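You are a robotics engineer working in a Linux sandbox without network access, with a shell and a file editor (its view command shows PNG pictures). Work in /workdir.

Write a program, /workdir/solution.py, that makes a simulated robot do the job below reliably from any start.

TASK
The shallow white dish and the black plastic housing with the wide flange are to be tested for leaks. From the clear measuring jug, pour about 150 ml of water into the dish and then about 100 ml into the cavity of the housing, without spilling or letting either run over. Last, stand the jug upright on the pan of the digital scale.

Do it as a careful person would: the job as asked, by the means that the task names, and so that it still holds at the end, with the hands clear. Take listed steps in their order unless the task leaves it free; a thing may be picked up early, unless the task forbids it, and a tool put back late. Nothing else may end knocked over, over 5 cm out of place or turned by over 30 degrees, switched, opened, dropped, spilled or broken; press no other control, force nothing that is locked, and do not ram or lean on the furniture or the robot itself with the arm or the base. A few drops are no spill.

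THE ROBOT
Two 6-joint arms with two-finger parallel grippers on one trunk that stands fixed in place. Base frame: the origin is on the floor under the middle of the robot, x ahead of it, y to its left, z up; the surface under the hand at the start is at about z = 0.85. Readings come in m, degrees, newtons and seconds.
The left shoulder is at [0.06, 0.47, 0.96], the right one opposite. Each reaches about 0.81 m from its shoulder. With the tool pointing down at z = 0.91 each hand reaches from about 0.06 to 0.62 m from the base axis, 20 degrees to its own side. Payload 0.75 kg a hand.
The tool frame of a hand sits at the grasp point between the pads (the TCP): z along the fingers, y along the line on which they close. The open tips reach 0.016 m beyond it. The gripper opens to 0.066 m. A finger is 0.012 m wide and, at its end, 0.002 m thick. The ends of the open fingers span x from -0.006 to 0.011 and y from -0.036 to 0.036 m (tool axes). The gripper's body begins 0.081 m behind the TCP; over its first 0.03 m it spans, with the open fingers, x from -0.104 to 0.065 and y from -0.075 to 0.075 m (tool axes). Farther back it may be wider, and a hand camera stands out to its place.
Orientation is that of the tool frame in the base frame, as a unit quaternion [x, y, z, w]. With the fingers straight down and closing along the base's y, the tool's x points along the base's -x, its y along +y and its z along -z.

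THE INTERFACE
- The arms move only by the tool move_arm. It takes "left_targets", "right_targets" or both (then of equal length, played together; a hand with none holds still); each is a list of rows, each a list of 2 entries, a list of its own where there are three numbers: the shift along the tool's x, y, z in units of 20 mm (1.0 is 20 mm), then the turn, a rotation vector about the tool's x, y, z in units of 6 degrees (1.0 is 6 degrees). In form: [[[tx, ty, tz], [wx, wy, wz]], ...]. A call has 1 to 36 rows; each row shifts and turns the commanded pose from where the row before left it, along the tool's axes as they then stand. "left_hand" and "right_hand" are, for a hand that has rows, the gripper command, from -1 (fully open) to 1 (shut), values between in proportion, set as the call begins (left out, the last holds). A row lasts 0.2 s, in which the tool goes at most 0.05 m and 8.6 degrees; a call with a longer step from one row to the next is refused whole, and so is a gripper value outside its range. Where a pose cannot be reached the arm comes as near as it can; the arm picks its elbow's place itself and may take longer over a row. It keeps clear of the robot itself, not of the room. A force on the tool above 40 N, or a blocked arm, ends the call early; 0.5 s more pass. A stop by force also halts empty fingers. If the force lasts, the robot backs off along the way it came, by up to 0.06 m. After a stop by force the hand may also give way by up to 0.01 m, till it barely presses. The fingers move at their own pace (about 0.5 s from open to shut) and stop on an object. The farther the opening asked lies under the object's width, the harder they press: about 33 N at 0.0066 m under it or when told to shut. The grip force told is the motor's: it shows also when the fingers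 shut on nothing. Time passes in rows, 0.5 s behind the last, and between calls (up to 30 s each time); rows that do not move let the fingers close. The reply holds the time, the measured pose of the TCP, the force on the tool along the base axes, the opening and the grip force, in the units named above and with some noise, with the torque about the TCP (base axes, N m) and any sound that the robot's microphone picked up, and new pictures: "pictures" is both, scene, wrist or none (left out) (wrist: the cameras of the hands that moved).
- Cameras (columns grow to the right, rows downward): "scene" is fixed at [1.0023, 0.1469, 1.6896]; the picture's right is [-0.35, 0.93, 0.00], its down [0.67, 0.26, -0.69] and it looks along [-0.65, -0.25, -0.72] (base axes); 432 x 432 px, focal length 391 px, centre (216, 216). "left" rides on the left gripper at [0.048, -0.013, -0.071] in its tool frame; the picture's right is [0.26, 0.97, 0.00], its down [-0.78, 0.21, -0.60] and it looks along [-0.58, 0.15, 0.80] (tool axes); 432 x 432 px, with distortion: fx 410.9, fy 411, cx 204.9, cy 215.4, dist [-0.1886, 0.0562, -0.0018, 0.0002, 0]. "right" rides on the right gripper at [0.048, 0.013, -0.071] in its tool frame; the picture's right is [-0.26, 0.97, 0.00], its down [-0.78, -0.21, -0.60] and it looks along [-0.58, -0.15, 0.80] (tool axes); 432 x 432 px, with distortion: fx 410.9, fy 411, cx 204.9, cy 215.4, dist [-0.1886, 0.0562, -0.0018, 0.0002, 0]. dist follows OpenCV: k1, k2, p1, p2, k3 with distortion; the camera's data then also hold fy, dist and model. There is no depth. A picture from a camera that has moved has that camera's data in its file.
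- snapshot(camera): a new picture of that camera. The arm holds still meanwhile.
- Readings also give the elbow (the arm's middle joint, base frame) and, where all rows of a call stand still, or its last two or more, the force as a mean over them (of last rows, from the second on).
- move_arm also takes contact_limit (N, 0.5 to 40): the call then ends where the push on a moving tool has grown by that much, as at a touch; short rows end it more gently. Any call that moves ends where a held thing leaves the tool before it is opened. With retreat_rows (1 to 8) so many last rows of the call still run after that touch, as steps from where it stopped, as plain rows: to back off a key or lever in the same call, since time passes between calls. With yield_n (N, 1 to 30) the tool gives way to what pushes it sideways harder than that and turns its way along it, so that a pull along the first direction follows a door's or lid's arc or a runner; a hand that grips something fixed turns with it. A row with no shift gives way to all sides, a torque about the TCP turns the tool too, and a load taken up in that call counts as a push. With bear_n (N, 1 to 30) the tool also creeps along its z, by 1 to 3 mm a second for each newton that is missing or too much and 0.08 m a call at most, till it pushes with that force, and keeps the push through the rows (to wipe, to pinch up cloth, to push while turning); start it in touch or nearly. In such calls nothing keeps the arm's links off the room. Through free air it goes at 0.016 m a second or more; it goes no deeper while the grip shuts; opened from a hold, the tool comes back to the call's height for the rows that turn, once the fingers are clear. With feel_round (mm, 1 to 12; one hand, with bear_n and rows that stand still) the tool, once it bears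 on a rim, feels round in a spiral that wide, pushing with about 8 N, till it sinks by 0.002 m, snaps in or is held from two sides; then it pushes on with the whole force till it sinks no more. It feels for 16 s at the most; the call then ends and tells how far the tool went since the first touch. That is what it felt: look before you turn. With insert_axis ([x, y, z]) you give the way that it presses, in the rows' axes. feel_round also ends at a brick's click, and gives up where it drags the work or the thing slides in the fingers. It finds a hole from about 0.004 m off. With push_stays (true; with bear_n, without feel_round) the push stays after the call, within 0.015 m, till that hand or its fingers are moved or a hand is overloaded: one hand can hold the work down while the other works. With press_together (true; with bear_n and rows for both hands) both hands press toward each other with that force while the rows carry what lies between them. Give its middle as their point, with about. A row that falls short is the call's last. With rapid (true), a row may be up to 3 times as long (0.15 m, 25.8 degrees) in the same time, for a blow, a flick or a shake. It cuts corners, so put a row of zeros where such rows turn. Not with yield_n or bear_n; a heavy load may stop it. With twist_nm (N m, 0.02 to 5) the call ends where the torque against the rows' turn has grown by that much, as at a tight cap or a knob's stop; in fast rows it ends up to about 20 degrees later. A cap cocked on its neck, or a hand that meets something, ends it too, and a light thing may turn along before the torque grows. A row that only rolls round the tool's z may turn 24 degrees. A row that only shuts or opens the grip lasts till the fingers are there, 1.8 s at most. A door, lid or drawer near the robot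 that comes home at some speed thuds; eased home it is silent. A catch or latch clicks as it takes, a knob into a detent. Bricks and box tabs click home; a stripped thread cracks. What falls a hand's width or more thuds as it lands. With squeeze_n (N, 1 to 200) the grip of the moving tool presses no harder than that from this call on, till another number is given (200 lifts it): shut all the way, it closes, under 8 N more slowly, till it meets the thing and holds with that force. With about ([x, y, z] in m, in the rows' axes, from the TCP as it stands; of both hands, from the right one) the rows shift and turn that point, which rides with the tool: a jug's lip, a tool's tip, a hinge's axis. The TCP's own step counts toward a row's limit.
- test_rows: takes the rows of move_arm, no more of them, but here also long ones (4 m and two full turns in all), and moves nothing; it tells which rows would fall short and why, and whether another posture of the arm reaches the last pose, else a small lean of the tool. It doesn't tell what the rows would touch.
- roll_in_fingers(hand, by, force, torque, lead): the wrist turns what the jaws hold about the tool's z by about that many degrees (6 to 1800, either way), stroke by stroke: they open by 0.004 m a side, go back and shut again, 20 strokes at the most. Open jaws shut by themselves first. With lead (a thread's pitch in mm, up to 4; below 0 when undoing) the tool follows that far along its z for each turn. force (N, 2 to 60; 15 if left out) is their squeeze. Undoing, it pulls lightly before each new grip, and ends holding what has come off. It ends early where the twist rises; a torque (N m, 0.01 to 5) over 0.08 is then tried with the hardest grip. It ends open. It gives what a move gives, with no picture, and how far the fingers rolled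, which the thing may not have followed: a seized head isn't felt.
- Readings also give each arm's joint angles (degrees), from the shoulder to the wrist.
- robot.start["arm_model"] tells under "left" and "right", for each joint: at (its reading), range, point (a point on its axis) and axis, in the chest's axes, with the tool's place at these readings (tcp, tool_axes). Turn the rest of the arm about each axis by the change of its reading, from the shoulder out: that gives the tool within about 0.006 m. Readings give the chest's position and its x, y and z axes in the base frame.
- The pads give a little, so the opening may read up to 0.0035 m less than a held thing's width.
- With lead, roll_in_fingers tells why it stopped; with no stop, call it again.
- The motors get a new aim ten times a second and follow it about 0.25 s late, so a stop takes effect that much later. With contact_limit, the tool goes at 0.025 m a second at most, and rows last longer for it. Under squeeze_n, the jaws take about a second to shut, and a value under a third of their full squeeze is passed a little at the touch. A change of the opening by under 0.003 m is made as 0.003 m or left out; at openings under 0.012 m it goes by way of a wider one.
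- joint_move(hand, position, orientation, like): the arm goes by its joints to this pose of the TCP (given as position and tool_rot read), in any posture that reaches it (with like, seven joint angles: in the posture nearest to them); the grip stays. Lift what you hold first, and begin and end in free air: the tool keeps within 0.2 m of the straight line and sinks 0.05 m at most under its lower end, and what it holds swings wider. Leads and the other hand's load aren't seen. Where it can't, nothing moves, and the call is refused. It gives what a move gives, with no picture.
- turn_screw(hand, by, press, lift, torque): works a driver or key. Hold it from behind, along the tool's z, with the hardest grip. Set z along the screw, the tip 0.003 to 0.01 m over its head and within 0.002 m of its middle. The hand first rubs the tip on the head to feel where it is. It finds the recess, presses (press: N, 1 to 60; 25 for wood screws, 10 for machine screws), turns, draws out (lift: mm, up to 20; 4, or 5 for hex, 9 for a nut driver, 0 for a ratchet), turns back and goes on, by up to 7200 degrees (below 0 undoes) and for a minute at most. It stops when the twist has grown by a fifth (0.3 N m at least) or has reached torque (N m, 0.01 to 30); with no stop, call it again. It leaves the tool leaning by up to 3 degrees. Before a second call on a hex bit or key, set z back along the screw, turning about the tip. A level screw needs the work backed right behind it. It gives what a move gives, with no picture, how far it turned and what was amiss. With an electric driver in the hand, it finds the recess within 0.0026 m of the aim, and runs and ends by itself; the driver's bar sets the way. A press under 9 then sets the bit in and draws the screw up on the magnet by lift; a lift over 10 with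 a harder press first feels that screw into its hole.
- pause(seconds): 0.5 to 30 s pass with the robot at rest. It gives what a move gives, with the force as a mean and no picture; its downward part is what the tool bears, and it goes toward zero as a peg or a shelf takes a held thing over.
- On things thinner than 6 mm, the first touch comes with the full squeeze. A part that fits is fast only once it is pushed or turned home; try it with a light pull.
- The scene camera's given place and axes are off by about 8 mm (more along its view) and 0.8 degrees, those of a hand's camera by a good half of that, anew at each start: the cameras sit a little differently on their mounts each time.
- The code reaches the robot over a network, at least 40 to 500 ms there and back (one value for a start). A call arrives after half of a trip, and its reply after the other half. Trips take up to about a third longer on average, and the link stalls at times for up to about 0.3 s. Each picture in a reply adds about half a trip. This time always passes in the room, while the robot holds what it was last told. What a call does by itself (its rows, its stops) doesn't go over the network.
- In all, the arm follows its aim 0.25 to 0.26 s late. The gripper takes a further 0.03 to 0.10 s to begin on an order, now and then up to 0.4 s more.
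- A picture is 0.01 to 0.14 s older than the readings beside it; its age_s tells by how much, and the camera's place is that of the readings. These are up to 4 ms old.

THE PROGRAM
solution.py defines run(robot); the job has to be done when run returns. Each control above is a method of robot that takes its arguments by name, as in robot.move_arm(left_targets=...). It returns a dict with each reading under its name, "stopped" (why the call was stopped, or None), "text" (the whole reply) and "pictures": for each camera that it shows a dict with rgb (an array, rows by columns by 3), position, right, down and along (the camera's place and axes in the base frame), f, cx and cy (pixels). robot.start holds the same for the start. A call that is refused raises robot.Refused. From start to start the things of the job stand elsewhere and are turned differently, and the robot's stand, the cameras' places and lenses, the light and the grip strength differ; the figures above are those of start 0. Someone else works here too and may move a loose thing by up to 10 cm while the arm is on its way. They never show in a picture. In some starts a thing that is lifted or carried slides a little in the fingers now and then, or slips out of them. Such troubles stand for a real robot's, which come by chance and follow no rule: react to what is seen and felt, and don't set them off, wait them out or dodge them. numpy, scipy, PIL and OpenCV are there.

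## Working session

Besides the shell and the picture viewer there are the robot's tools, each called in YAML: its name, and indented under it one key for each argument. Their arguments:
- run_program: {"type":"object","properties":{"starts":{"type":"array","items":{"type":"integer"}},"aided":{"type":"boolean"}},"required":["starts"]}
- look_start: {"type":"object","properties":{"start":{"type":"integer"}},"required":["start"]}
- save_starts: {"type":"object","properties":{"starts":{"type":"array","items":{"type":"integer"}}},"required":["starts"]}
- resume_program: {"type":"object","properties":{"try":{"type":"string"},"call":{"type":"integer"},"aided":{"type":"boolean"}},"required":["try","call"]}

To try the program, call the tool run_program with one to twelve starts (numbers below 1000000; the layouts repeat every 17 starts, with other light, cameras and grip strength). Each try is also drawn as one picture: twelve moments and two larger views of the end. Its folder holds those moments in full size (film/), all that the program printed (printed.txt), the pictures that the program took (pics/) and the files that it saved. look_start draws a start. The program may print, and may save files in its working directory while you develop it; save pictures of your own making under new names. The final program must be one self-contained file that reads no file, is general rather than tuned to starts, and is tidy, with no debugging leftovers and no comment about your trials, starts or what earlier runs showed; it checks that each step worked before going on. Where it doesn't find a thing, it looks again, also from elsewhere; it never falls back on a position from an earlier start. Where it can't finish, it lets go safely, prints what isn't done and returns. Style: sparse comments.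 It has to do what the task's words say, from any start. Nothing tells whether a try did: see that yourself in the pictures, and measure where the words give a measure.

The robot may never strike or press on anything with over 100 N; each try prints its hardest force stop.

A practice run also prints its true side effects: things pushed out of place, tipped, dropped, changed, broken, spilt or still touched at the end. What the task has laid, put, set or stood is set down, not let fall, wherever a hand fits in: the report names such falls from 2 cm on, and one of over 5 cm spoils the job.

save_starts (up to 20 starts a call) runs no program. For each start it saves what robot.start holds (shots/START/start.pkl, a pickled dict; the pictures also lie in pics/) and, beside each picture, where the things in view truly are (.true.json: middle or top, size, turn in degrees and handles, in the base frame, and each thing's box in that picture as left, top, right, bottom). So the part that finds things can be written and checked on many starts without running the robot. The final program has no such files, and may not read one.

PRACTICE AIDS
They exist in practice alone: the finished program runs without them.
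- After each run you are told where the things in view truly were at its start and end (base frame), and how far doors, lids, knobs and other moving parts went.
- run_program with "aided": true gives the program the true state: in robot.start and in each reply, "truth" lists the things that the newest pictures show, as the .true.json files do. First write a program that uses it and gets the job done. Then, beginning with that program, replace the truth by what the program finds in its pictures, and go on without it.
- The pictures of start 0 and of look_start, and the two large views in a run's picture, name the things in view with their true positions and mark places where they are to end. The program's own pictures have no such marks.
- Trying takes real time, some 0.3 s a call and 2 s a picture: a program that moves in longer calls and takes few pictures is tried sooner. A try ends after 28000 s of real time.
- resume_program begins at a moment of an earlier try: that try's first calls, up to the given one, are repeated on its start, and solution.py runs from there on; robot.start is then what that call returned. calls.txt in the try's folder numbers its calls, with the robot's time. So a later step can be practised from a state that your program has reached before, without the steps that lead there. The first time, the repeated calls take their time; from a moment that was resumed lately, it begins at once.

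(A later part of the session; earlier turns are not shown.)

View /tmp/m0.png

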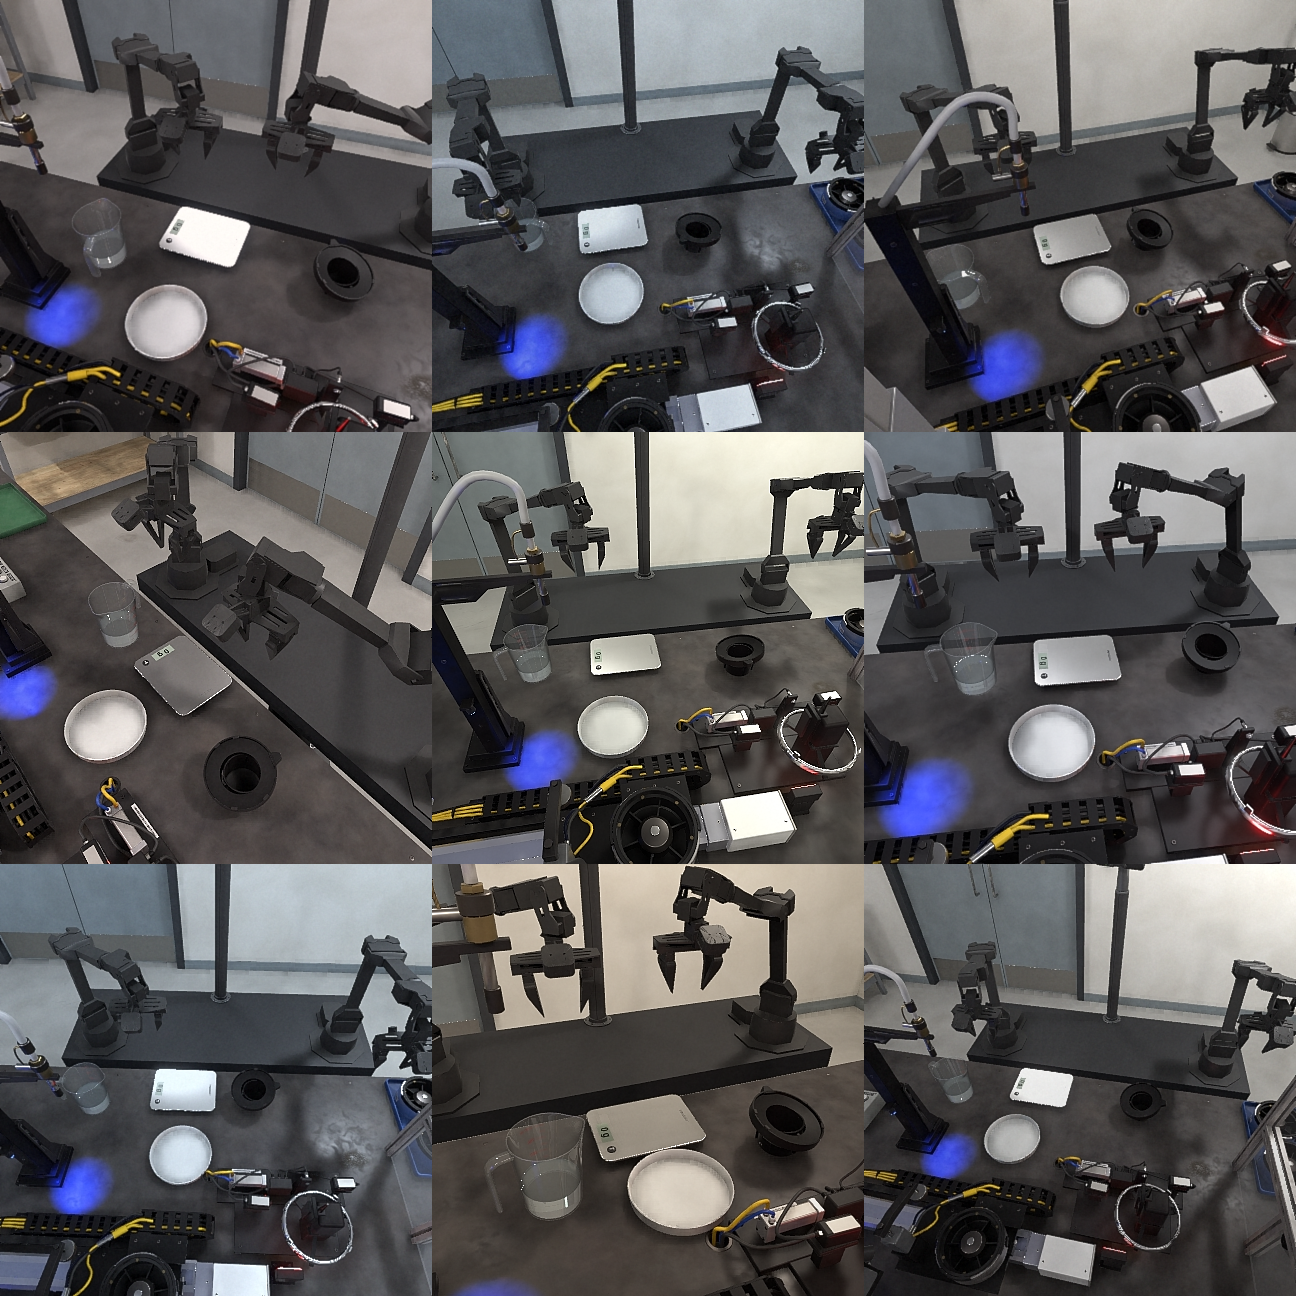

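View /tmp/m1.png

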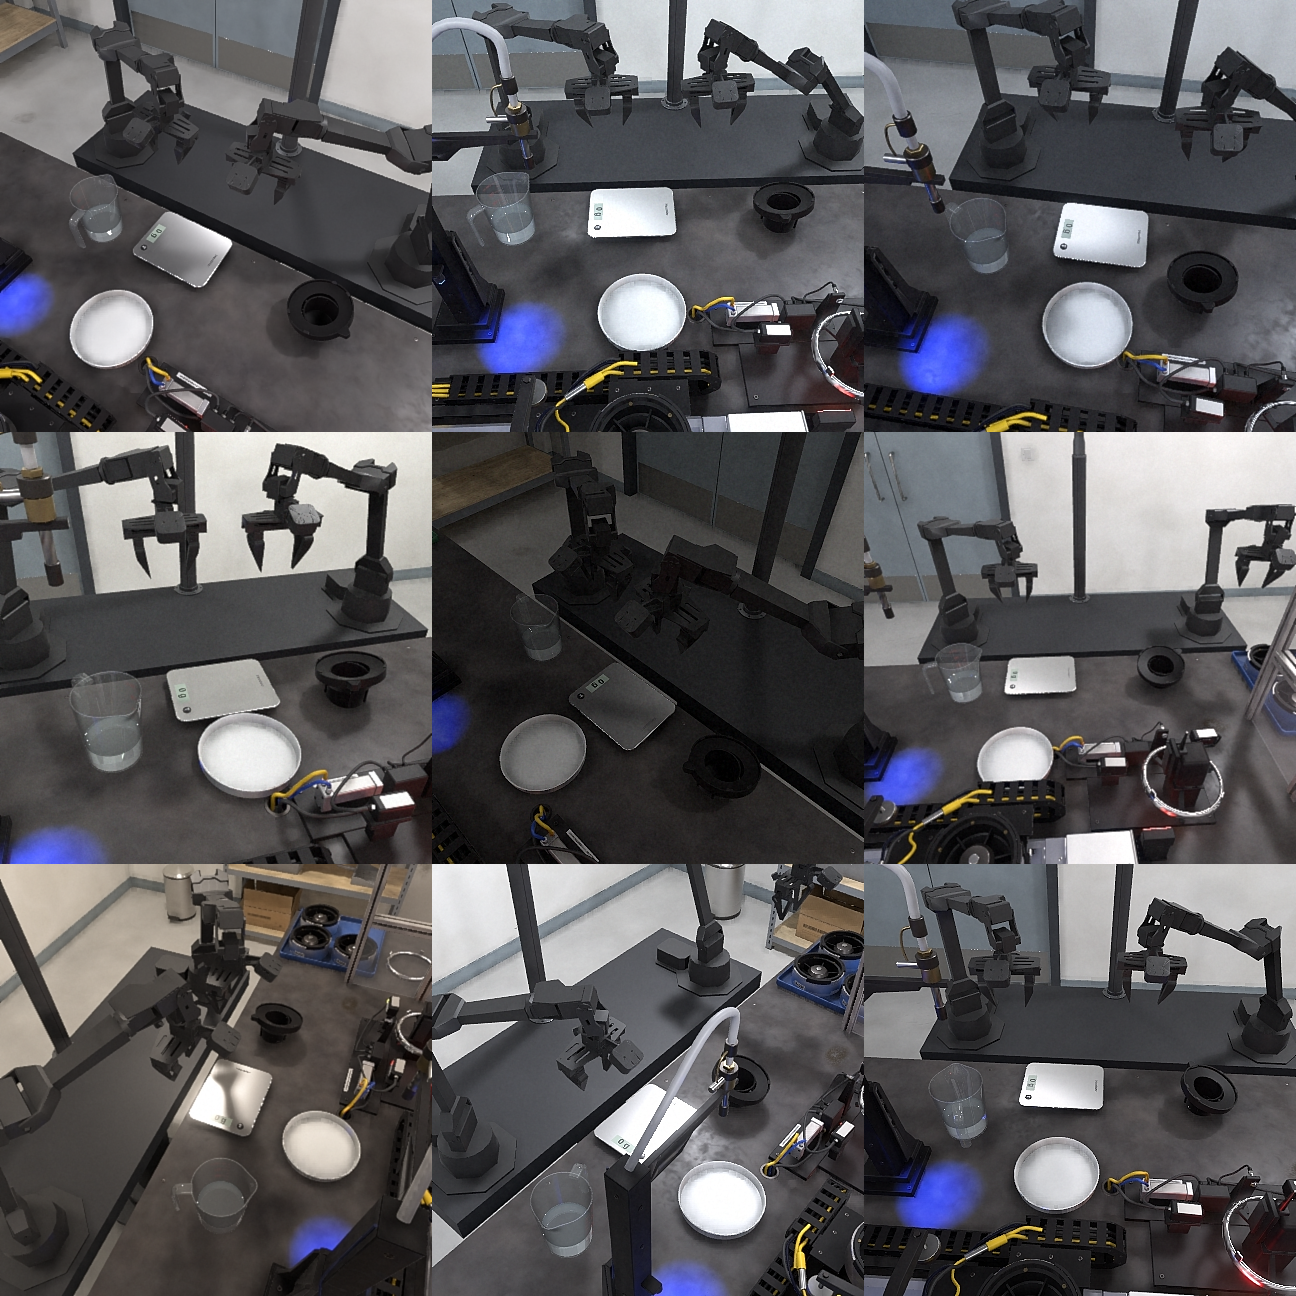

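```bash
cd /workdir; python3 -c "
from PIL import Image
import json
W=Image.new('RGB',(1500,1200))
for s in range(20):
    t=json.load(open(f'shots/{s}/pics/000_scene.true.json'))
    b=[x for x in t['things'] if x['name']=='measuring jug'][0]['box']
    im=Image.open(f'shots/{s}/pics/000_scene.png')
    cx,cy=(b[0]+b[2])/2,(b[1]+b[3])/2; r=max(b[2]-b[0],b[3]-b[1])*0.62
    W.paste(im.crop((int(cx-r),int(cy-r),int(cx+r),int(cy+r))).resize((300,300),Image.LANCZOS),((s%5)*300,(s//5)*300))
W.save('/tmp/j.png')
ims=[Image.open(f'/workdir/shots/{s}/pics/000_right.png') for s in range(20)]
W=Image.new('RGB',(432*4,432*3))
for i,im in enumerate(ims[:12]): W.paste(im,((i%4)*432,(i//4)*432))
W.save(f'/tmp/r.png')
"
```

```text
(no output)
```

View /tmp/j.png

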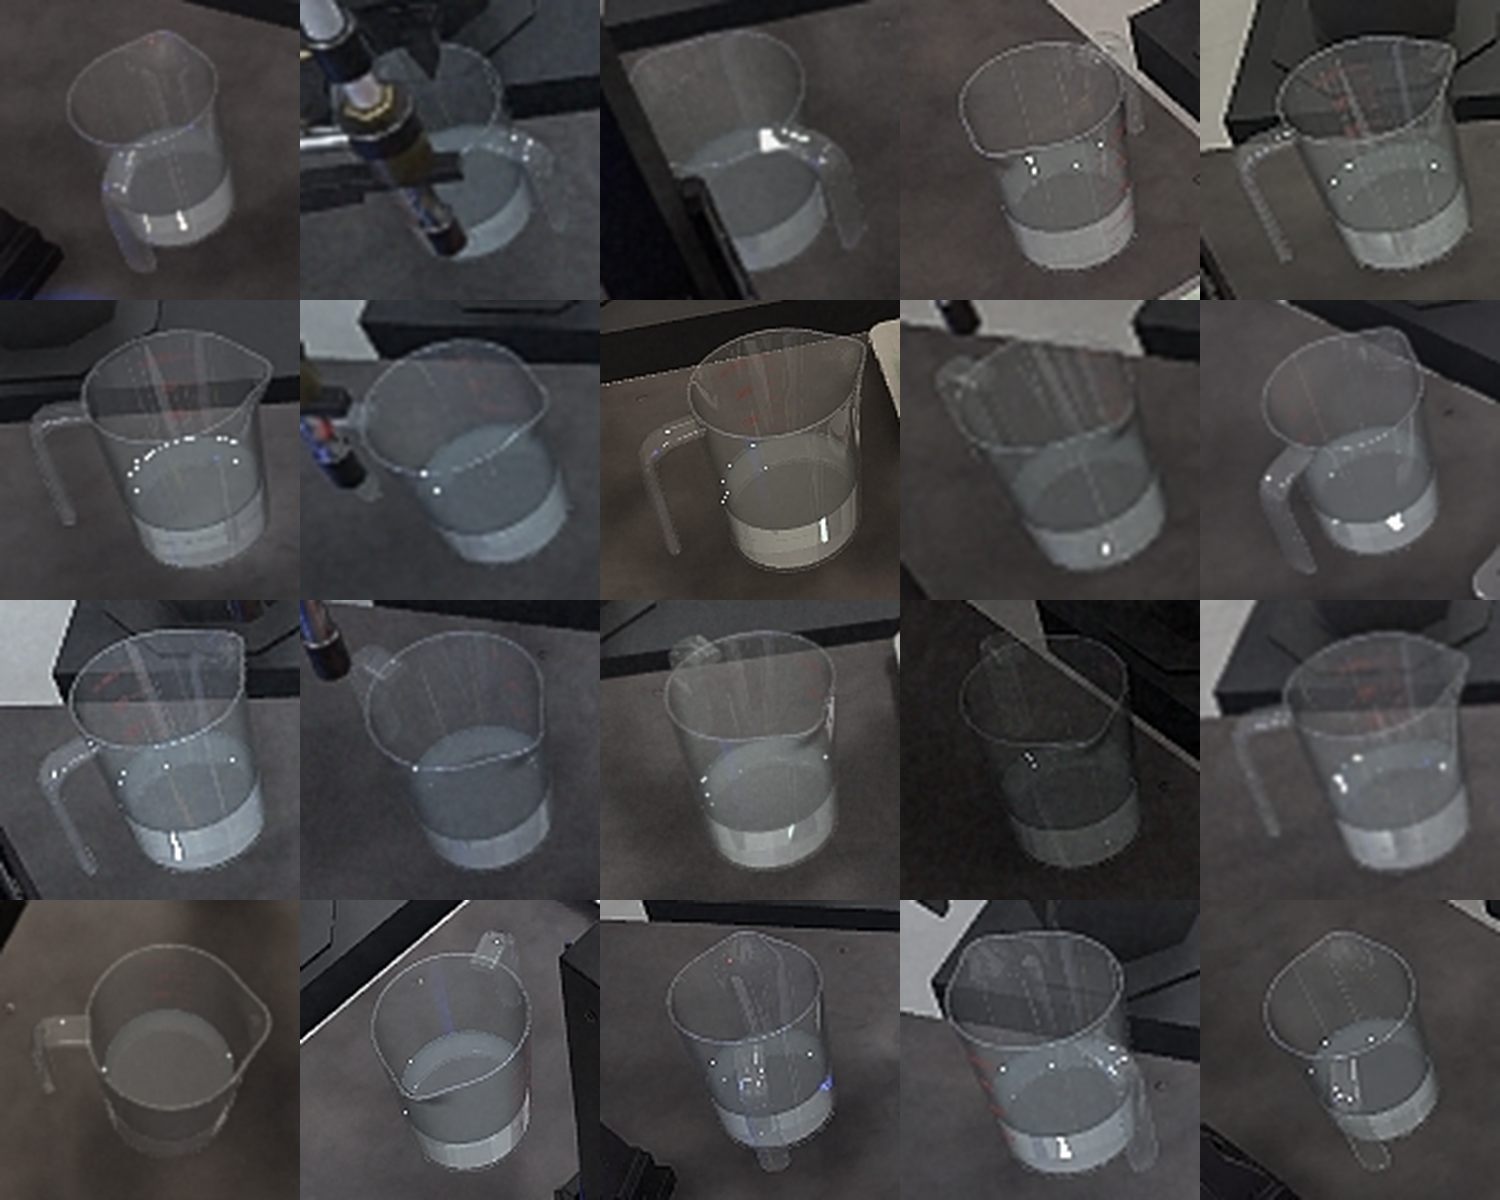

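View /tmp/r.png

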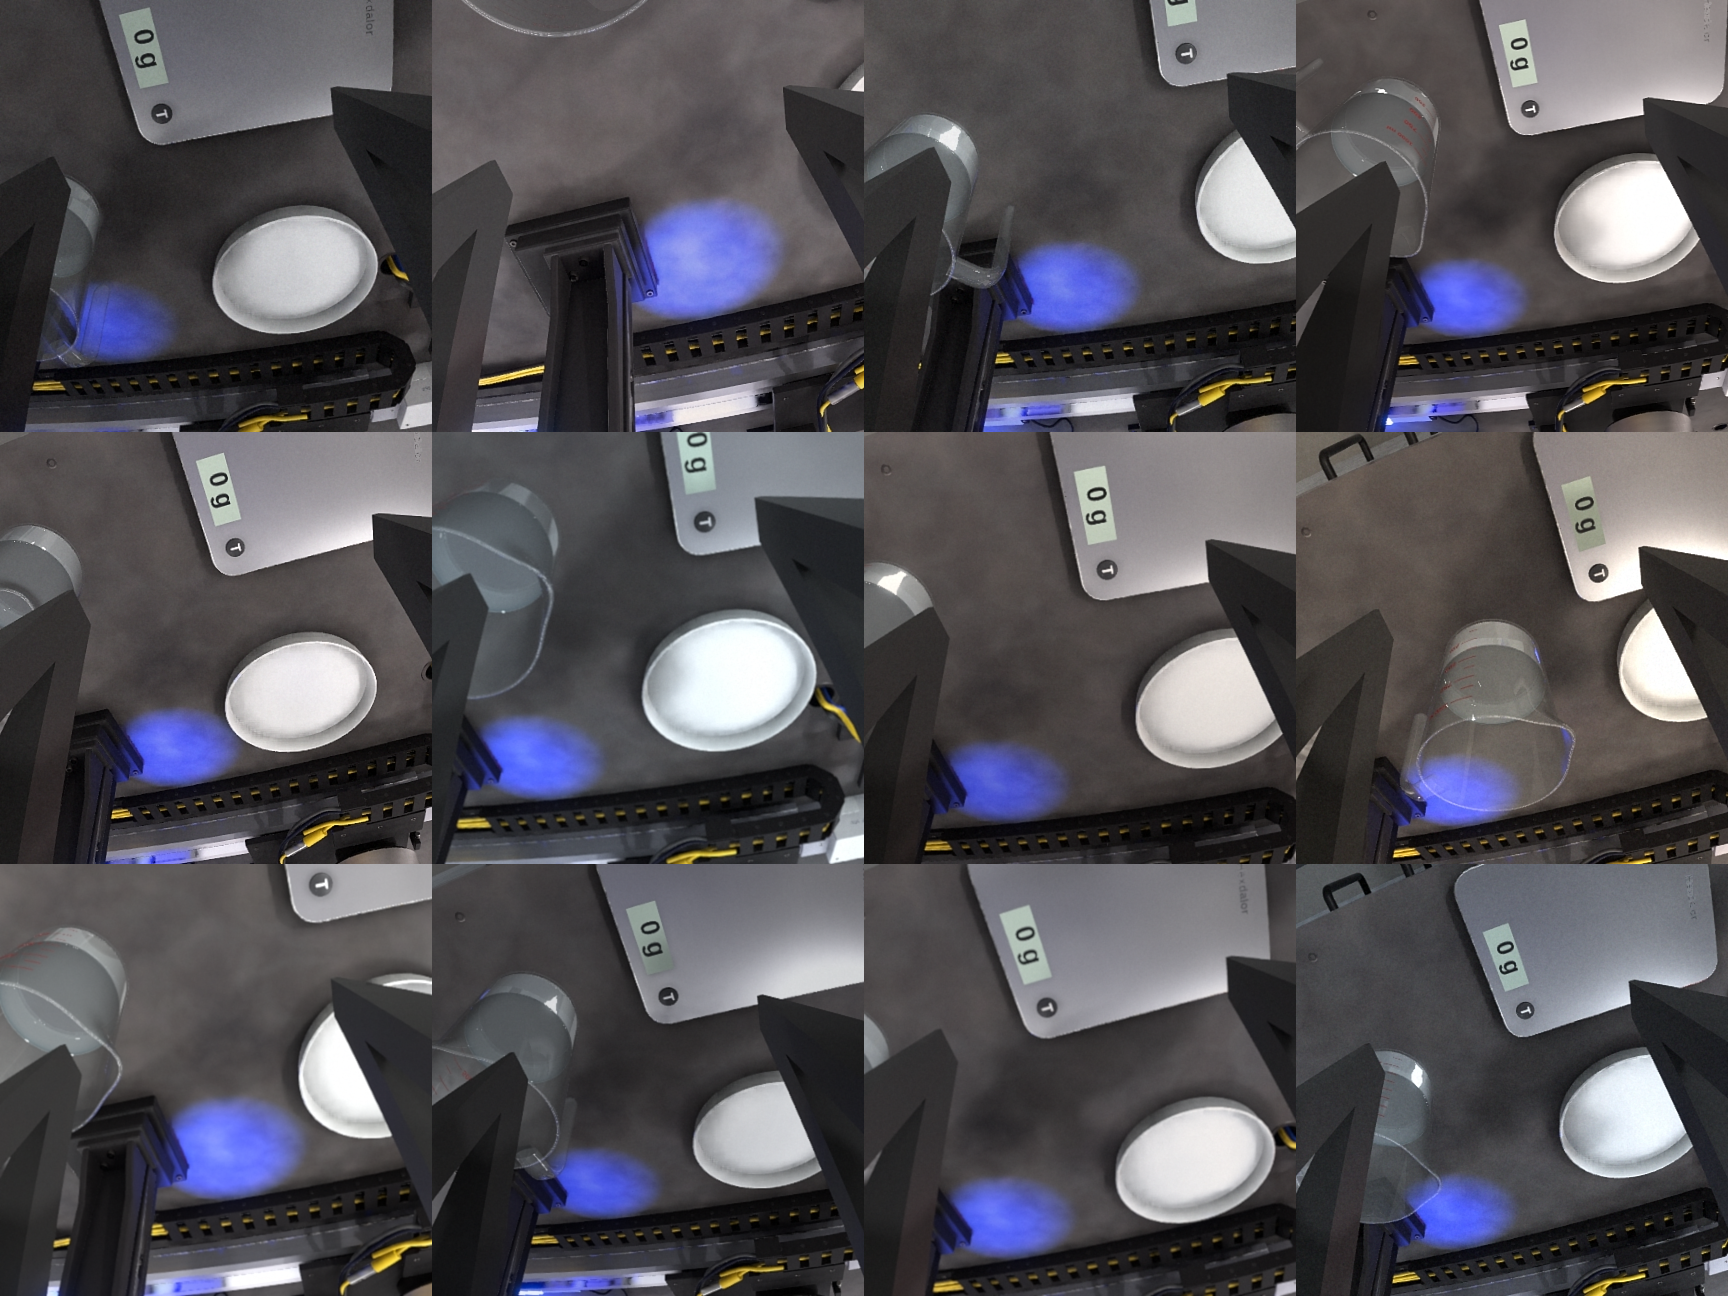

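```bash
mkdir -p /workdir/dev && cd /workdir/dev && cat > base.py <<'EOF'
import numpy as np, cv2, pickle
from scipy.spatial.transform import Rotation as Rot
np.set_printoptions(precision=4, suppress=True, linewidth=200)
def rv(v): return Rot.from_rotvec(np.asarray(v,float)).as_matrix()
def Rx(a): return rv([np.radians(a),0,0])
def Ry(a): return rv([0,np.radians(a),0])
def Rz(a): return rv([0,0,np.radians(a)])
def logR(R): return Rot.from_matrix(R).as_rotvec()
def T_(R,p):
    T=np.eye(4); T[:3,:3]=R; T[:3,3]=p; return T
DOWN=np.diag([-1.,1,-1])
def pose(r,h): return T_(Rot.from_quat(r[h+'_tool_rot']).as_matrix(), r[h+'_position'])
def rows_between(A,B,v=0.03,w=6.0,n=None):
    d=B[:3,3]-A[:3,3]; r=logR(A[:3,:3].T@B[:3,:3])
    if n is None: n=int(max(1,np.ceil(np.linalg.norm(d)/v),np.ceil(np.degrees(np.linalg.norm(r))/w)))
    out=[]
    for i in range(n):
        R=A[:3,:3]@rv(r*i/n)
        out.append([list(map(float,R.T@d/n/0.02)),list(map(float,np.degrees(r)/n/6))])
    return out
LOG=[]
class Bot:
    def __init__(s,robot):
        s.r=robot; s.last=robot.start
        s.cmd={h:pose(robot.start,h) for h in('left','right')}
    def go(s,h,T,v=0.03,w=6.0,grip=None,**kw):
        rows=rows_between(s.cmd[h],T,v,w)
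        while rows:
            a={h+'_targets':rows[:36]}
            if grip is not None: a[h+'_hand']=grip
            s.last=s.r.move_arm(**a,**kw); rows=rows[36:]
            if s.last['stopped']: print('STOP',s.last['text']); break
        s.cmd[h]=T.copy()
        return s.last
    def grip(s,h,g,n=4,**kw):
        s.last=s.r.move_arm(**{h+'_targets':[[[0,0,0],[0,0,0]]]*n,h+'_hand':g},**kw); return s.last
    def err(s,h,tag=''):
        M=pose(s.last,h); C=s.cmd[h]
        print(tag,'t',s.last['time_s'],'pos',M[:3,3],'err mm',np.round((M[:3,3]-C[:3,3])*1000,1),'rot',np.round(np.degrees(logR(M[:3,:3]@C[:3,:3].T)),1),'q',s.last[h+'_joint angles'],'F',s.last[h+'_force'],'w',s.last[h+'_gripper_width'],s.last[h+'_grip_force'])
    def snap(s,c,tag=''):
        r=s.r.snapshot(camera=c); LOG.append((tag,c,r,s.last)); return r
def dump(): pickle.dump(LOG,open('log.pkl','wb'))
def thing(r,name):
    t=r['truth']
    if isinstance(t,dict): t=t['things']
    return [x for x in t if x['name']==name][0]
EOF
cat > e1.py <<'EOF'
def run(robot):
    import os,sys; print(os.getcwd(), os.listdir('.'), sys.version, os.cpu_count())
    print([a for a in dir(robot) if not a.startswith('_')])
    print(robot.start['truth'])
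    b=Bot(robot)
    h='right'
    r=robot.move_arm(right_targets=[[[0,0,0],[0,0,0]]]*2); print(r.keys()); print(r['text']); b.last=r; b.err(h)
    for i in range(2):
        b.grip(h,-1,2); b.err(h,'still')
    T=b.cmd[h].copy(); T[2,3]+=0.05; b.go(h,T); b.err(h,'up')
    T[:3,3]=[0.34,-0.37,1.14]; b.go(h,T); b.err(h,'side')
    r=b.snap('right','a'); print(r.keys()); print(r['text'])
    for i in range(2):
        b.grip(h,-1,2); b.err(h,'still')
    r=robot.test_rows(right_targets=[[[0,0,-20],[0,0,0]],[[-20,0,0],[0,0,0]]]); print(r)
    T=T_(Rz(20)@DOWN,[0.36,-0.42,1.10]); b.go(h,T); b.err(h); b.snap('right','b')
    T=T_(Ry(-35)@DOWN,[0.3,-0.40,1.20]); b.go(h,T); b.err(h); b.snap('right','c')
    T=T_(Rz(35)@Ry(-35)@DOWN,[0.3,-0.30,1.20]); b.go(h,T); b.err(h); b.snap('right','d')
    h='left'
    T=T_(Rz(-20)@DOWN,[0.27,0.25,1.10]); b.go(h,T); b.err(h); b.snap('left','e')
    T=T_(Rz(-60)@Ry(20)@DOWN,[0.33,0.27,1.08]); b.go(h,T); b.err(h); b.snap('left','f')
    b.snap('scene','g')
    dump()
EOF
cat base.py e1.py > ../solution.py
```

```text
(no output)
```

run_program:
  starts: [0]
  aided: true

```text
start 0: the program ran to its end; ended at 21 s after 20 calls; force stops 0; side effects: none; picture: runs/002_start0/film.png
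truly, at the start (base frame, m): measuring jug middle [0.482, -0.369, 0.922], turned 17.0 degrees; weighing dish middle [0.602, -0.134, 0.861], turned 88.0 degrees; plastic housing middle [0.363, 0.225, 0.9], turned 31.0 degrees; digital scale pan top [0.325, -0.127, 0.868], turned 0.0 degrees; digital scale middle [0.325, -0.145, 0.859], turned 0.0 degrees; digital scale tare button middle [0.38, -0.231, 0.869], slid to -0.0 (shut 0.0, open 0.002)
truly, at the end (base frame, m): measuring jug middle [0.482, -0.369, 0.922], turned 17.0 degrees; weighing dish middle [0.602, -0.134, 0.861], turned 88.0 degrees; plastic housing middle [0.363, 0.225, 0.9], turned 31.0 degrees; digital scale pan top [0.325, -0.127, 0.868], turned 0.0 degrees; digital scale middle [0.325, -0.145, 0.859], turned 0.0 degrees
truly, parts that move: digital scale tare button slides from 0 (shut) to 2 (open) mm: -0 at the start, -0 to -0 on the way, -0 at the end
.2] w 0.066 0.1
dict_keys(['stopped', 'text', 'taken', 'truth', 'pictures'])
taken
still t 7.9 pos [ 0.3421 -0.3688  1.1366] err mm [ 2.1  1.2 -3.4] rot [-0.   0.9 -0.1] q [19.6, -8.9, 0.0, 85.3, 0.2, 104.9, 19.7] F [12.1, 5.6, 7.8] w 0.066 0.0
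still t 9.0 pos [ 0.342  -0.3689  1.1366] err mm [ 2.   1.1 -3.4] rot [-0.   0.9 -0.1] q [19.6, -8.9, 0.0, 85.3, 0.2, 104.9, 19.7] F [11.2, 5.4, 8.2] w 0.066 0.0
{'stopped': None, 'text': 'right hand would fall short: row 1, 2 (row 1: joint 5 at its end (1 is at the shoulder); short by 0.306 m and 0.0 degrees; no clear posture reaches the last pose from here)', 'right hand would fall short': 'row 1, 2 (row 1: joint 5 at its end (1 is at the shoulder); short by 0.306 m and 0.0 degrees; no clear posture reaches the last pose from here)', 'truth': [{'name': 'measuring jug', 'centre': [0.482, -0.369, 0.922], 'size': [0.173, 0.12, 0.145], 'yaw': 17.0, 'tilt': 0, 'foot_top_z': [0.85, 0.995], 'handles': [[0.559, -0.345, 0.93]]}, {'name': 'weighing dish', 'centre': [0.602, -0.134, 0.861], 'size': [0.188, 0.183, 0.022], 'yaw': 88.0, 'tilt': 0, 'foot_top_z': [0.85, 0.872]}, {'name': 'plastic housing', 'centre': [0.363, 0.225, 0.9], 'size': [0.161, 0.144, 0.1], 'yaw': 31.0, 'tilt': 0, 'foot_top_z': [0.85, 0.95]}, {'name': 'digital scale pan', 'top': [0.325, -0.127, 0.868], 'size': [0.146, 0.14], 'yaw': 0.0}, {'name': 'digital scale tare button', 'centre': [0.38, -0.231, 0.869], 'handles': [[0.38, -0.231, 0.871]], 'moves': 'slides', 'axis': [0.0, 0.0, -1.0], 'now': -0.0, 'shut_open': [0.0, 0.002]}, {'name': 'digital scale', 'centre': [0.325, -0.145, 0.859], 'size': [0.17, 0.22, 0.018], 'yaw': 0.0, 'tilt': 0, 'foot_top_z': [0.85, 0.868]}], 'pictures': {}}
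 t 10.7 pos [ 0.3612 -0.4182  1.0994] err mm [ 1.2  1.8 -0.6] rot [ 0.2  0.6 -0.1] q [9.5, -9.4, 0.0, 93.0, 0.3, 97.0, -10.3] F [8.5, 2.3, 7.1] w 0.066 0.0
 t 13.2 pos [ 0.3011 -0.4019  1.1977] err mm [ 1.1 -1.9 -2.3] rot [ 0.5  0.7 -0.1] q [27.6, -35.9, 0.0, 101.3, -14.9, 83.6, 25.3] F [6.9, 2.9, 11.4] w 0.066 0.0
 t 15.4 pos [ 0.2979 -0.3036  1.2   ] err mm [-2.1 -3.6  0. ] rot [ 0.2  0.2 -0.2] q [34.9, -30.6, 0.0, 98.0, 0.1, 77.6, 0.3] F [-6.6, -2.8, -9.0] w 0.066 0.1
 t 17.8 pos [0.2731 0.2487 1.0978] err mm [ 3.1 -1.3 -2.2] rot [ 0.3  0.5 -0.1] q [45.9, -9.2, 0.0, 93.1, 0.2, 96.7, 25.8] F [8.5, -9.4, 7.3] w 0.066 0.2
 t 20.4 pos [0.3276 0.2713 1.0831] err mm [-2.4  1.3  3.1] rot [-1.2 -0.1  0.1] q [40.1, 6.9, 0.0, 79.0, -6.4, 112.0, -21.4] F [-12.3, 9.3, -9.2] w 0.066 0.0
```

```bash
cd /workdir/runs/002_start0; ls -R . | head -50; head -c 5000 printed.txt; cat calls.txt | cut -c1-200 | head -30
```

```text
.:
calls.txt
film
film.png
log.pkl
pics
printed.txt
solution.py

./film:
00_0s.png
01_0s.png
02_6s.png
03_6s.png
04_13s.png
05_13s.png
06_20s.png
07_20s.png
08_21s.png
09_21s.png
10_21s.png
11_21s.png

./pics:
000_left.json
000_left.png
000_right.json
000_right.png
000_scene.json
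000_scene.png
007_right.json
007_right.png
012_right.json
012_right.png
015_right.json
015_right.png
017_right.json
017_right.png
019_left.json
019_left.png
022_left.json
022_left.png
023_scene.json
023_scene.png
/workdir/runs/002_start0 ['.link', 'solution.py', 'printed.txt', 'pics'] 3.13.15 (main, Aug  5 2026, 12:25:43) [GCC 15.3.0] 2
['Refused', 'start']
[{'name': 'measuring jug', 'centre': [0.482, -0.369, 0.922], 'size': [0.173, 0.12, 0.145], 'yaw': 17.0, 'tilt': 0, 'foot_top_z': [0.85, 0.995], 'handles': [[0.559, -0.345, 0.93]]}, {'name': 'weighing dish', 'centre': [0.602, -0.134, 0.861], 'size': [0.188, 0.183, 0.022], 'yaw': 88.0, 'tilt': 0, 'foot_top_z': [0.85, 0.872]}, {'name': 'plastic housing', 'centre': [0.363, 0.225, 0.9], 'size': [0.161, 0.144, 0.1], 'yaw': 31.0, 'tilt': 0, 'foot_top_z': [0.85, 0.95]}, {'name': 'digital scale pan', 'top': [0.325, -0.127, 0.868], 'size': [0.146, 0.14], 'yaw': 0.0}, {'name': 'digital scale', 'centre': [0.325, -0.145, 0.859], 'size': [0.17, 0.22, 0.018], 'yaw': 0.0, 'tilt': 0, 'foot_top_z': [0.85, 0.868]}, {'name': 'digital scale tare button', 'centre': [0.38, -0.231, 0.869], 'handles': [[0.38, -0.231, 0.871]], 'moves': 'slides', 'axis': [0.0, 0.0, -1.0], 'now': -0.0, 'shut_open': [0.0, 0.002]}]
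dict_keys(['stopped', 'text', 'time_s', 'left_position', 'left_tool_rot', 'left_force', 'left_mean force', 'left_ft_torque', 'left_gripper_width', 'left_grip_force', 'left_joint angles', 'left_elbow', 'right_position', 'right_tool_rot', 'right_force', 'right_mean force', 'right_ft_torque', 'right_gripper_width', 'right_grip_force', 'right_joint angles', 'right_elbow', "right joints allow a turn about the tool's z of", 'chest position', 'chest axes', 'truth', 'pictures'])
time_s: 1.1
left_position: [0.2829, 0.0649, 1.1213]
left_tool_rot: [0.0, 1.0, 0.005, -0.003]
left_force: [0.5, -3.2, 2.1]
left_mean force: [0.65, -2.01, 2.19]
left_ft_torque: [0.26, 0.04, 0.07]
left_gripper_width: 0.066
left_grip_force: 0.1
left_joint angles: [61.1, 27.4, 0.0, 38.5, 0.1, 114.8, 61.1]
left_elbow: [0.152, 0.3029, 1.199]
right_position: [0.3026, -0.185, 1.1231]
right_tool_rot: [0.0, 1.0, -0.003, -0.002]
right_force: [2.7, 3.0, 4.6]
right_mean force: [2.46, 3.39, 4.04]
right_ft_torque: [-0.17, 0.14, -0.05]
right_gripper_width: 0.066
right_grip_force: 0.1
right_joint angles: [49.6, 4.7, 0.0, 72.0, 0.0, 103.8, 49.5]
right_elbow: [0.1151, -0.4059, 1.254]
right joints allow a turn about the tool's z of: [120.0, -220.0]
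chest position: [0.0002, -0.0, 0.9599]
chest axes: [[1.0, 0.0, 0.0], [0.0, 1.0, 0.0], [0.0, 0.0, 1.0]]
 t 1.1 pos [ 0.3026 -0.185   1.1231] err mm [ 0.   0.  -0.1] rot [0. 0. 0.] q [49.6, 4.7, 0.0, 72.0, 0.0, 103.8, 49.5] F [2.7, 3.0, 4.6] w 0.066 0.1
still t 2.2 pos [ 0.3026 -0.1851  1.123 ] err mm [ 0.  -0.1 -0.2] rot [0. 0. 0.] q [49.6, 4.7, 0.0, 72.0, 0.0, 103.8, 49.5] F [2.7, 2.6, 4.6] w 0.066 0.0
still t 3.3 pos [ 0.3026 -0.1851  1.123 ] err mm [ 0.  -0.1 -0.2] rot [0. 0. 0.] q [49.6, 4.7, 0.0, 72.0, 0.0, 103.8, 49.5] F [3.0, 3.4, 3.5] w 0.066 0.2
up t 4.4 pos [ 0.3003 -0.1875  1.1732] err mm [-2.3 -2.5  0. ] rot [ 0.3 -0.2  0. ] q [49.6, 7.3, 0.0, 58.4, 0.0, 114.2, 49.5] F [-8.8, -11.9, -12.4] w 0.066 0.0
side t 6.5 pos [ 0.342  -0.3677  1.1366] err mm [ 2.   2.3 -3.4] rot [ 0.   0.9 -0. ] q [19.8, -8.8, 0.0, 85.2, 0.2, 104.9, 19.8] F [13.5, 4.4, 8.2] w 0.066 0.1
dict_keys(['stopped', 'text', 'taken', 'truth', 'pictures'])
taken
still t 7.9 pos [ 0.3421 -0.3688  1.1366] err mm [ 2.1  1.2 -3.4] rot [-0.   0.9 -0.1] q [19.6, -8.9, 0.0, 85.3, 0.2, 104.9, 19.7] F [12.1, 5.6, 7.8] w 0.066 0.0
still t 9.0 pos [ 0.342  -0.3689  1.1366] err mm [ 2.   1.1 -3.4] rot [-0.   0.9 -0.1] q [19.6, -8.9, 0.0, 85.3, 0.2, 104.9, 19.7] F [11.2, 5.4, 8.2] w 0.066 0.0
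{'stopped': None, 'text': 'right hand would fall short: row 1, 2 (row 1: joint 5 at its end (1 is at the shoulder); short by 0.306 m and 0.0 degrees; no clear posture reaches the last pose from here)', 'right hand would fall short': 'row 1, 2 (row 1: joint 5 at its end (1 is at the shoulder); short by 0.306 m and 0.0 degrees; no clear posture reaches the last pose from here)', 'truth': [{'name': 'measuring jug', 'centre': [0.482, -0.369, 0.922], 'size': [0.173, 0.12, 0.145], 'yaw': 17.0, 'tilt': 0, 'foot_top_z': [0.85, 0.995], 'handles': [[0.559, -0.345, 0.93]]}, {'name': 'weighing dish', 'centre': [0.602, -0.134, 0.861], 'size': [0.188, 0.183, 0.022], 'yaw': 88.0, 'tilt': 0, 'foot_top_z': [0.85, 0.872]}, {'name': 'plastic housing', 'centre': [0.363, 0.225, 0.9], 'size': [0.161, 0.144, 0.1], 'yaw': 31.0, 'tilt': 0, 'foot_top_z': [0.85, 0.95]}, {'name': 'digital scale pan', 'top': [0.325, -0.127, 0.868], 'size': [0.146, 0.14], 'yaw': 0.0}, {'name': 'digital scale tare button', 'centre': [0.38, -0.231, 0.869], 'handles': [[0.38, -0.231, 0.871]], 'moves': 'slides', 'axis': [0.0, 0.0, -1.0], 'now': -0.0, 'shut_open': [0.0, 0.002]}, {'name': 'digital scale', 'centre': [0.325, -0.145, 0.859], 'size': [0.17, 0.22, 0.018], 'yaw': 0.0, 'tilt': 0, 'foot_top_z': [0.85, 0.868]}], 'pictures': {}}
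 t 10.7 pos [ 0.3612 -0.4182  1.0994] err mm [ 1.2  1.8 -0.6] rot [ 0.2  0.6 -0.1] q [9.5, -9.4, 0.0, 93.0, 0.3, 97.0, -10.3] F [8.5, 2.3, 7.1] w 0.066 0.0
 t 131 1.1 s move_arm
2 2.2 s move_arm
3 3.3 s move_arm
4 4.4 s move_arm
5 6.5 s move_arm
6 6.7 s snapshot
7 7.9 s move_arm
8 9.0 s move_arm
9 9.2 s test_rows
10 10.7 s move_arm
11 10.9 s snapshot
12 13.2 s move_arm
13 13.3 s snapshot
14 15.4 s move_arm
15 15.6 s snapshot
16 17.8 s move_arm
17 18.0 s snapshot
18 20.4 s move_arm
19 20.6 s snapshot
20 20.9 s snapshot
```

View /workdir/runs/002_start0/film.png

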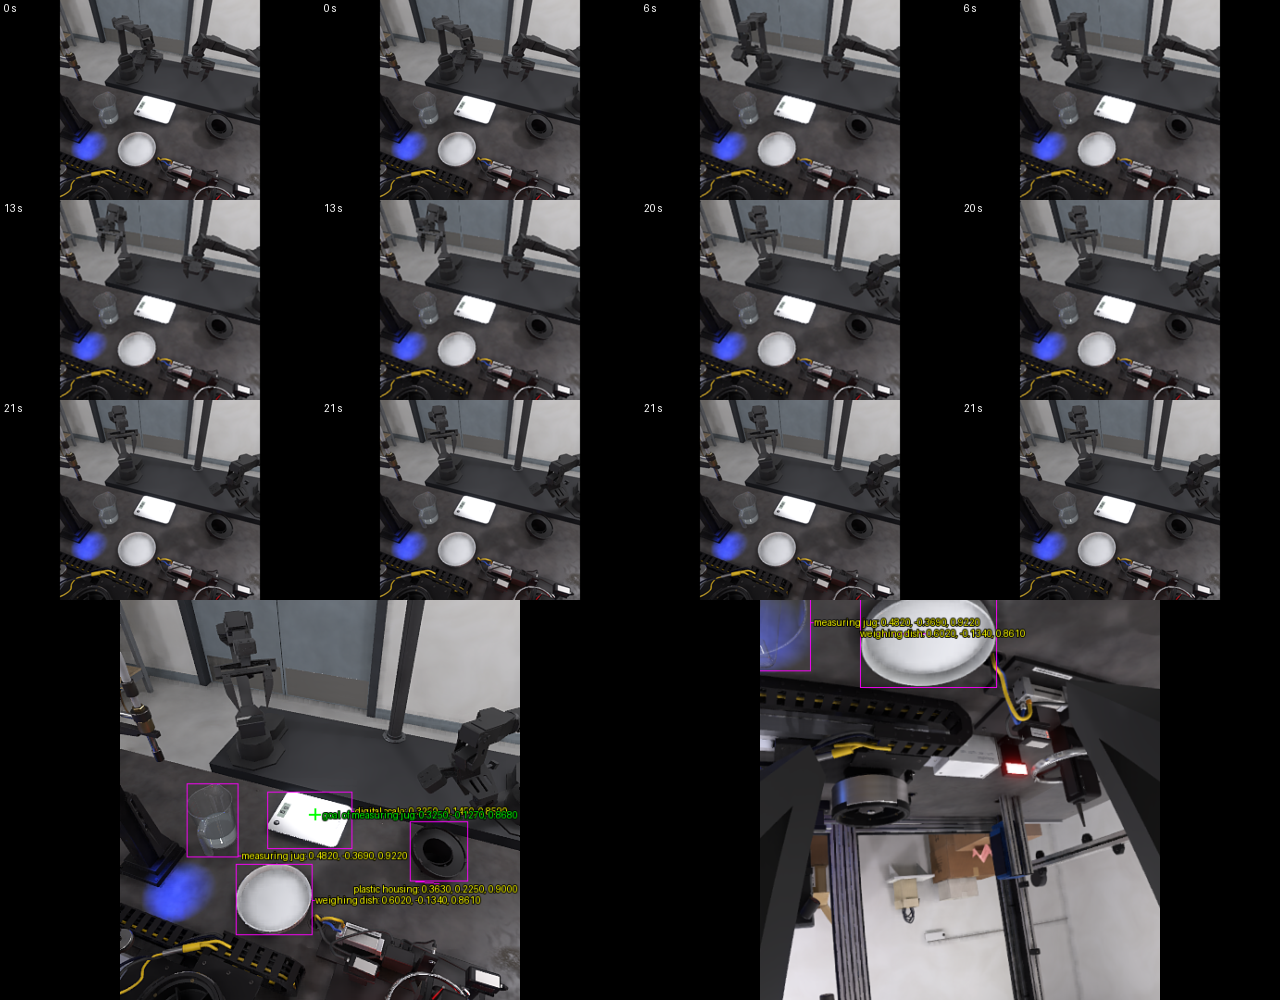

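```bash
cd /workdir/dev; cat > mont.py <<'EOF'
import sys,glob,os
from PIL import Image, ImageDraw
def mont(files,out,cols=3,size=432,gamma=1.0):
    n=len(files); rows=(n+cols-1)//cols
    W=Image.new('RGB',(cols*size,rows*size))
    for i,f in enumerate(files):
        im=Image.open(f).convert('RGB').resize((size,size),Image.LANCZOS)
        if gamma!=1: im=im.point(lambda v:int(255*(v/255)**gamma))
        ImageDraw.Draw(im).text((3,3),os.path.basename(f),fill=(255,255,0))
        W.paste(im,((i%cols)*size,(i//cols)*size))
    W.save(out)
if __name__=='__main__':
    mont(sys.argv[5:],sys.argv[1],int(sys.argv[2]),int(sys.argv[3]),float(sys.argv[4]))
EOF
P=../runs/002_start0/pics; python3 mont.py /tmp/a.png 3 520 0.7 $P/007_right.png $P/012_right.png $P/015_right.png $P/017_right.png $P/019_left.png $P/022_left.png
```

```text
(no output)
```

View /tmp/a.png

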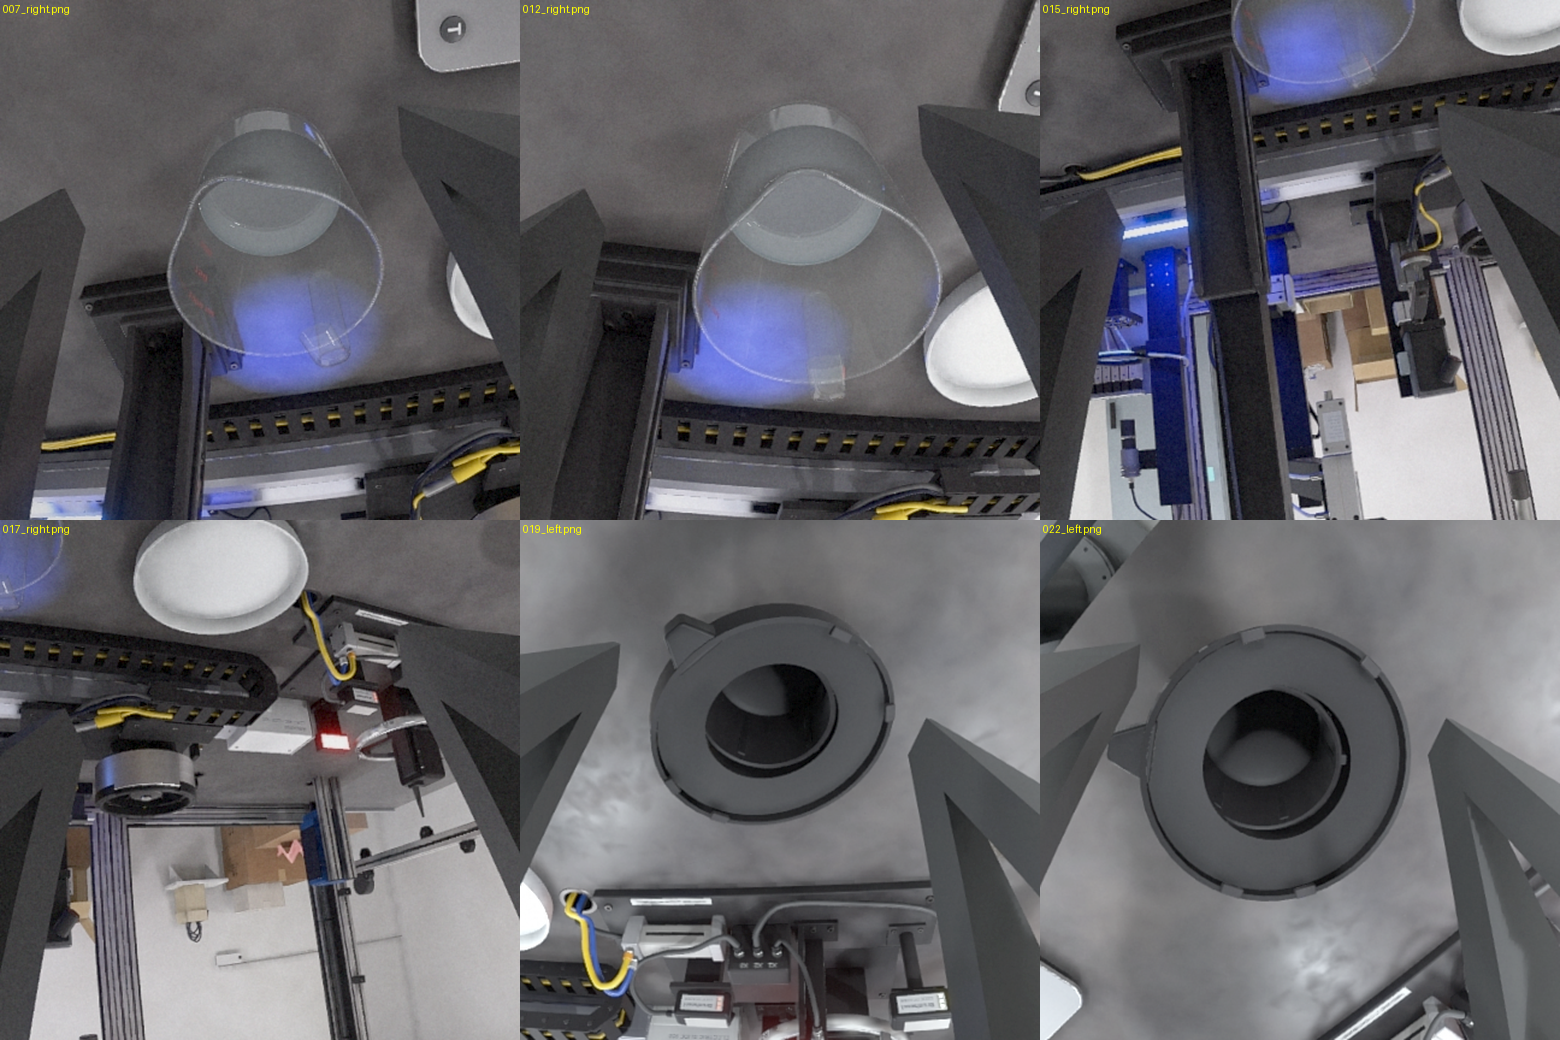

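```bash
cd /workdir/dev; cat > cam.py <<'EOF'
import numpy as np, cv2, json, pickle
from base import *
class Cam:
    def __init__(s,p):
        s.rgb=p.get('rgb'); s.T=T_(np.array([p['right'],p['down'],p['along']],float).T,p['position'])
        u,_,vt=np.linalg.svd(s.T[:3,:3]); s.T[:3,:3]=u@vt
        s.f=np.array([p['f'],p.get('fy',p['f'])]); s.c=np.array([p['cx'],p['cy']]); s.d=np.array(p.get('dist',[0]*5),float)
    def pc(s,X):
        z=np.maximum(X[...,2],1e-3); x=X[...,0]/z; y=X[...,1]/z; r2=np.minimum(x*x+y*y,1.5); k1,k2,p1,p2,k3=s.d
        g=1+r2*(k1+r2*(k2+r2*k3))
        return np.stack([x*g+2*p1*x*y+p2*(r2+2*x*x),y*g+p1*(r2+2*y*y)+2*p2*x*y],-1)*s.f+s.c
    def proj(s,X,T=None):
        T=s.T if T is None else T
        return s.pc((np.asarray(X,float)-T[:3,3])@T[:3,:3])
    def ray(s,uv):
        K=np.array([[s.f[0],0,s.c[0]],[0,s.f[1],s.c[1]],[0,0,1]])
        n=cv2.undistortPointsIter(np.asarray(uv,float).reshape(-1,1,2),K,s.d,None,None,(3,30,1e-8)).reshape(-1,2)
        return np.c_[n,np.ones(len(n))]
    def onz(s,uv,z,T=None):
        T=s.T if T is None else T
        d=s.ray(uv)@T[:3,:3].T
        return T[:3,3]+d*((z-T[2,3])/d[:,2])[:,None]
def circ(c,r,n=90):
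    a=np.linspace(0,2*np.pi,n,endpoint=False)
    return np.c_[c[0]+r*np.cos(a),c[1]+r*np.sin(a),np.full(n,c[2])]
def big(rgb,k=2,gamma=0.7):
    im=(255*(rgb/255.)**gamma).astype(np.uint8)
    return cv2.resize(im[...,::-1],None,fx=k,fy=k,interpolation=cv2.INTER_CUBIC)
def dots(im,uv,k,col=(0,255,0),r=1,off=0.5):
    for p in np.asarray(uv).reshape(-1,2):
        if np.all(np.abs(p)<5000): cv2.circle(im,(int(round(((p[0]+off)*k-0.5)*16)),int(round(((p[1]+off)*k-0.5)*16))),int(r*16),col,-1,cv2.LINE_AA,4)
def tile(ims,cols):
    ims=list(ims)
    while len(ims)%cols: ims.append(np.zeros_like(ims[0]))
    return np.vstack([np.hstack(ims[i:i+cols]) for i in range(0,len(ims),cols)])
EOF
cat > /tmp/o.py <<'EOF'
import sys; sys.path.insert(0,'/workdir/dev')
from cam import *
L=pickle.load(open('/workdir/runs/002_start0/log.pkl','rb'))
ims=[]
for tag,c,r,last in L:
    if tag not in 'abef': continue
    cam=Cam(r['pictures'][c]); im=big(cam.rgb,1.5)
    jc=np.array([0.482,-0.369,0])+Rz(17)@[-0.0165,0,0]
    for P in [circ([jc[0],jc[1],0.995],0.06),circ([jc[0],jc[1],0.85],0.045),circ([0.602,-0.134,0.872],0.093),circ([0.363,0.225,0.95],0.072),circ([0.38,-0.231,0.871],0.008)]:
        dots(im,cam.proj(P),1.5)
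    ims.append(im)
    print(np.linalg.inv(pose(last,c))@cam.T)
cv2.imwrite('/tmp/a.png',tile(ims,2))
EOF
python3 /tmp/o.py
```

```text
[[-0.2557 -0.7765 -0.5759  0.0481]
 [ 0.9668 -0.2062 -0.1511  0.0117]
 [-0.0014 -0.5954  0.8034 -0.0701]
 [ 0.      0.      0.      1.    ]]
[[-0.2558 -0.776  -0.5766  0.0483]
 [ 0.9667 -0.2057 -0.1521  0.0125]
 [-0.0006 -0.5963  0.8028 -0.0696]
 [ 0.      0.      0.      1.    ]]
[[ 0.2576 -0.7763 -0.5753  0.0487]
 [ 0.9662  0.2071  0.1533 -0.0123]
 [ 0.0001 -0.5954  0.8035 -0.0716]
 [ 0.      0.      0.      1.    ]]
[[ 0.2552 -0.7772 -0.5751  0.048 ]
 [ 0.9669  0.2042  0.1531 -0.0129]
 [-0.0015 -0.5951  0.8036 -0.0723]
 [ 0.      0.      0.      1.    ]]
```

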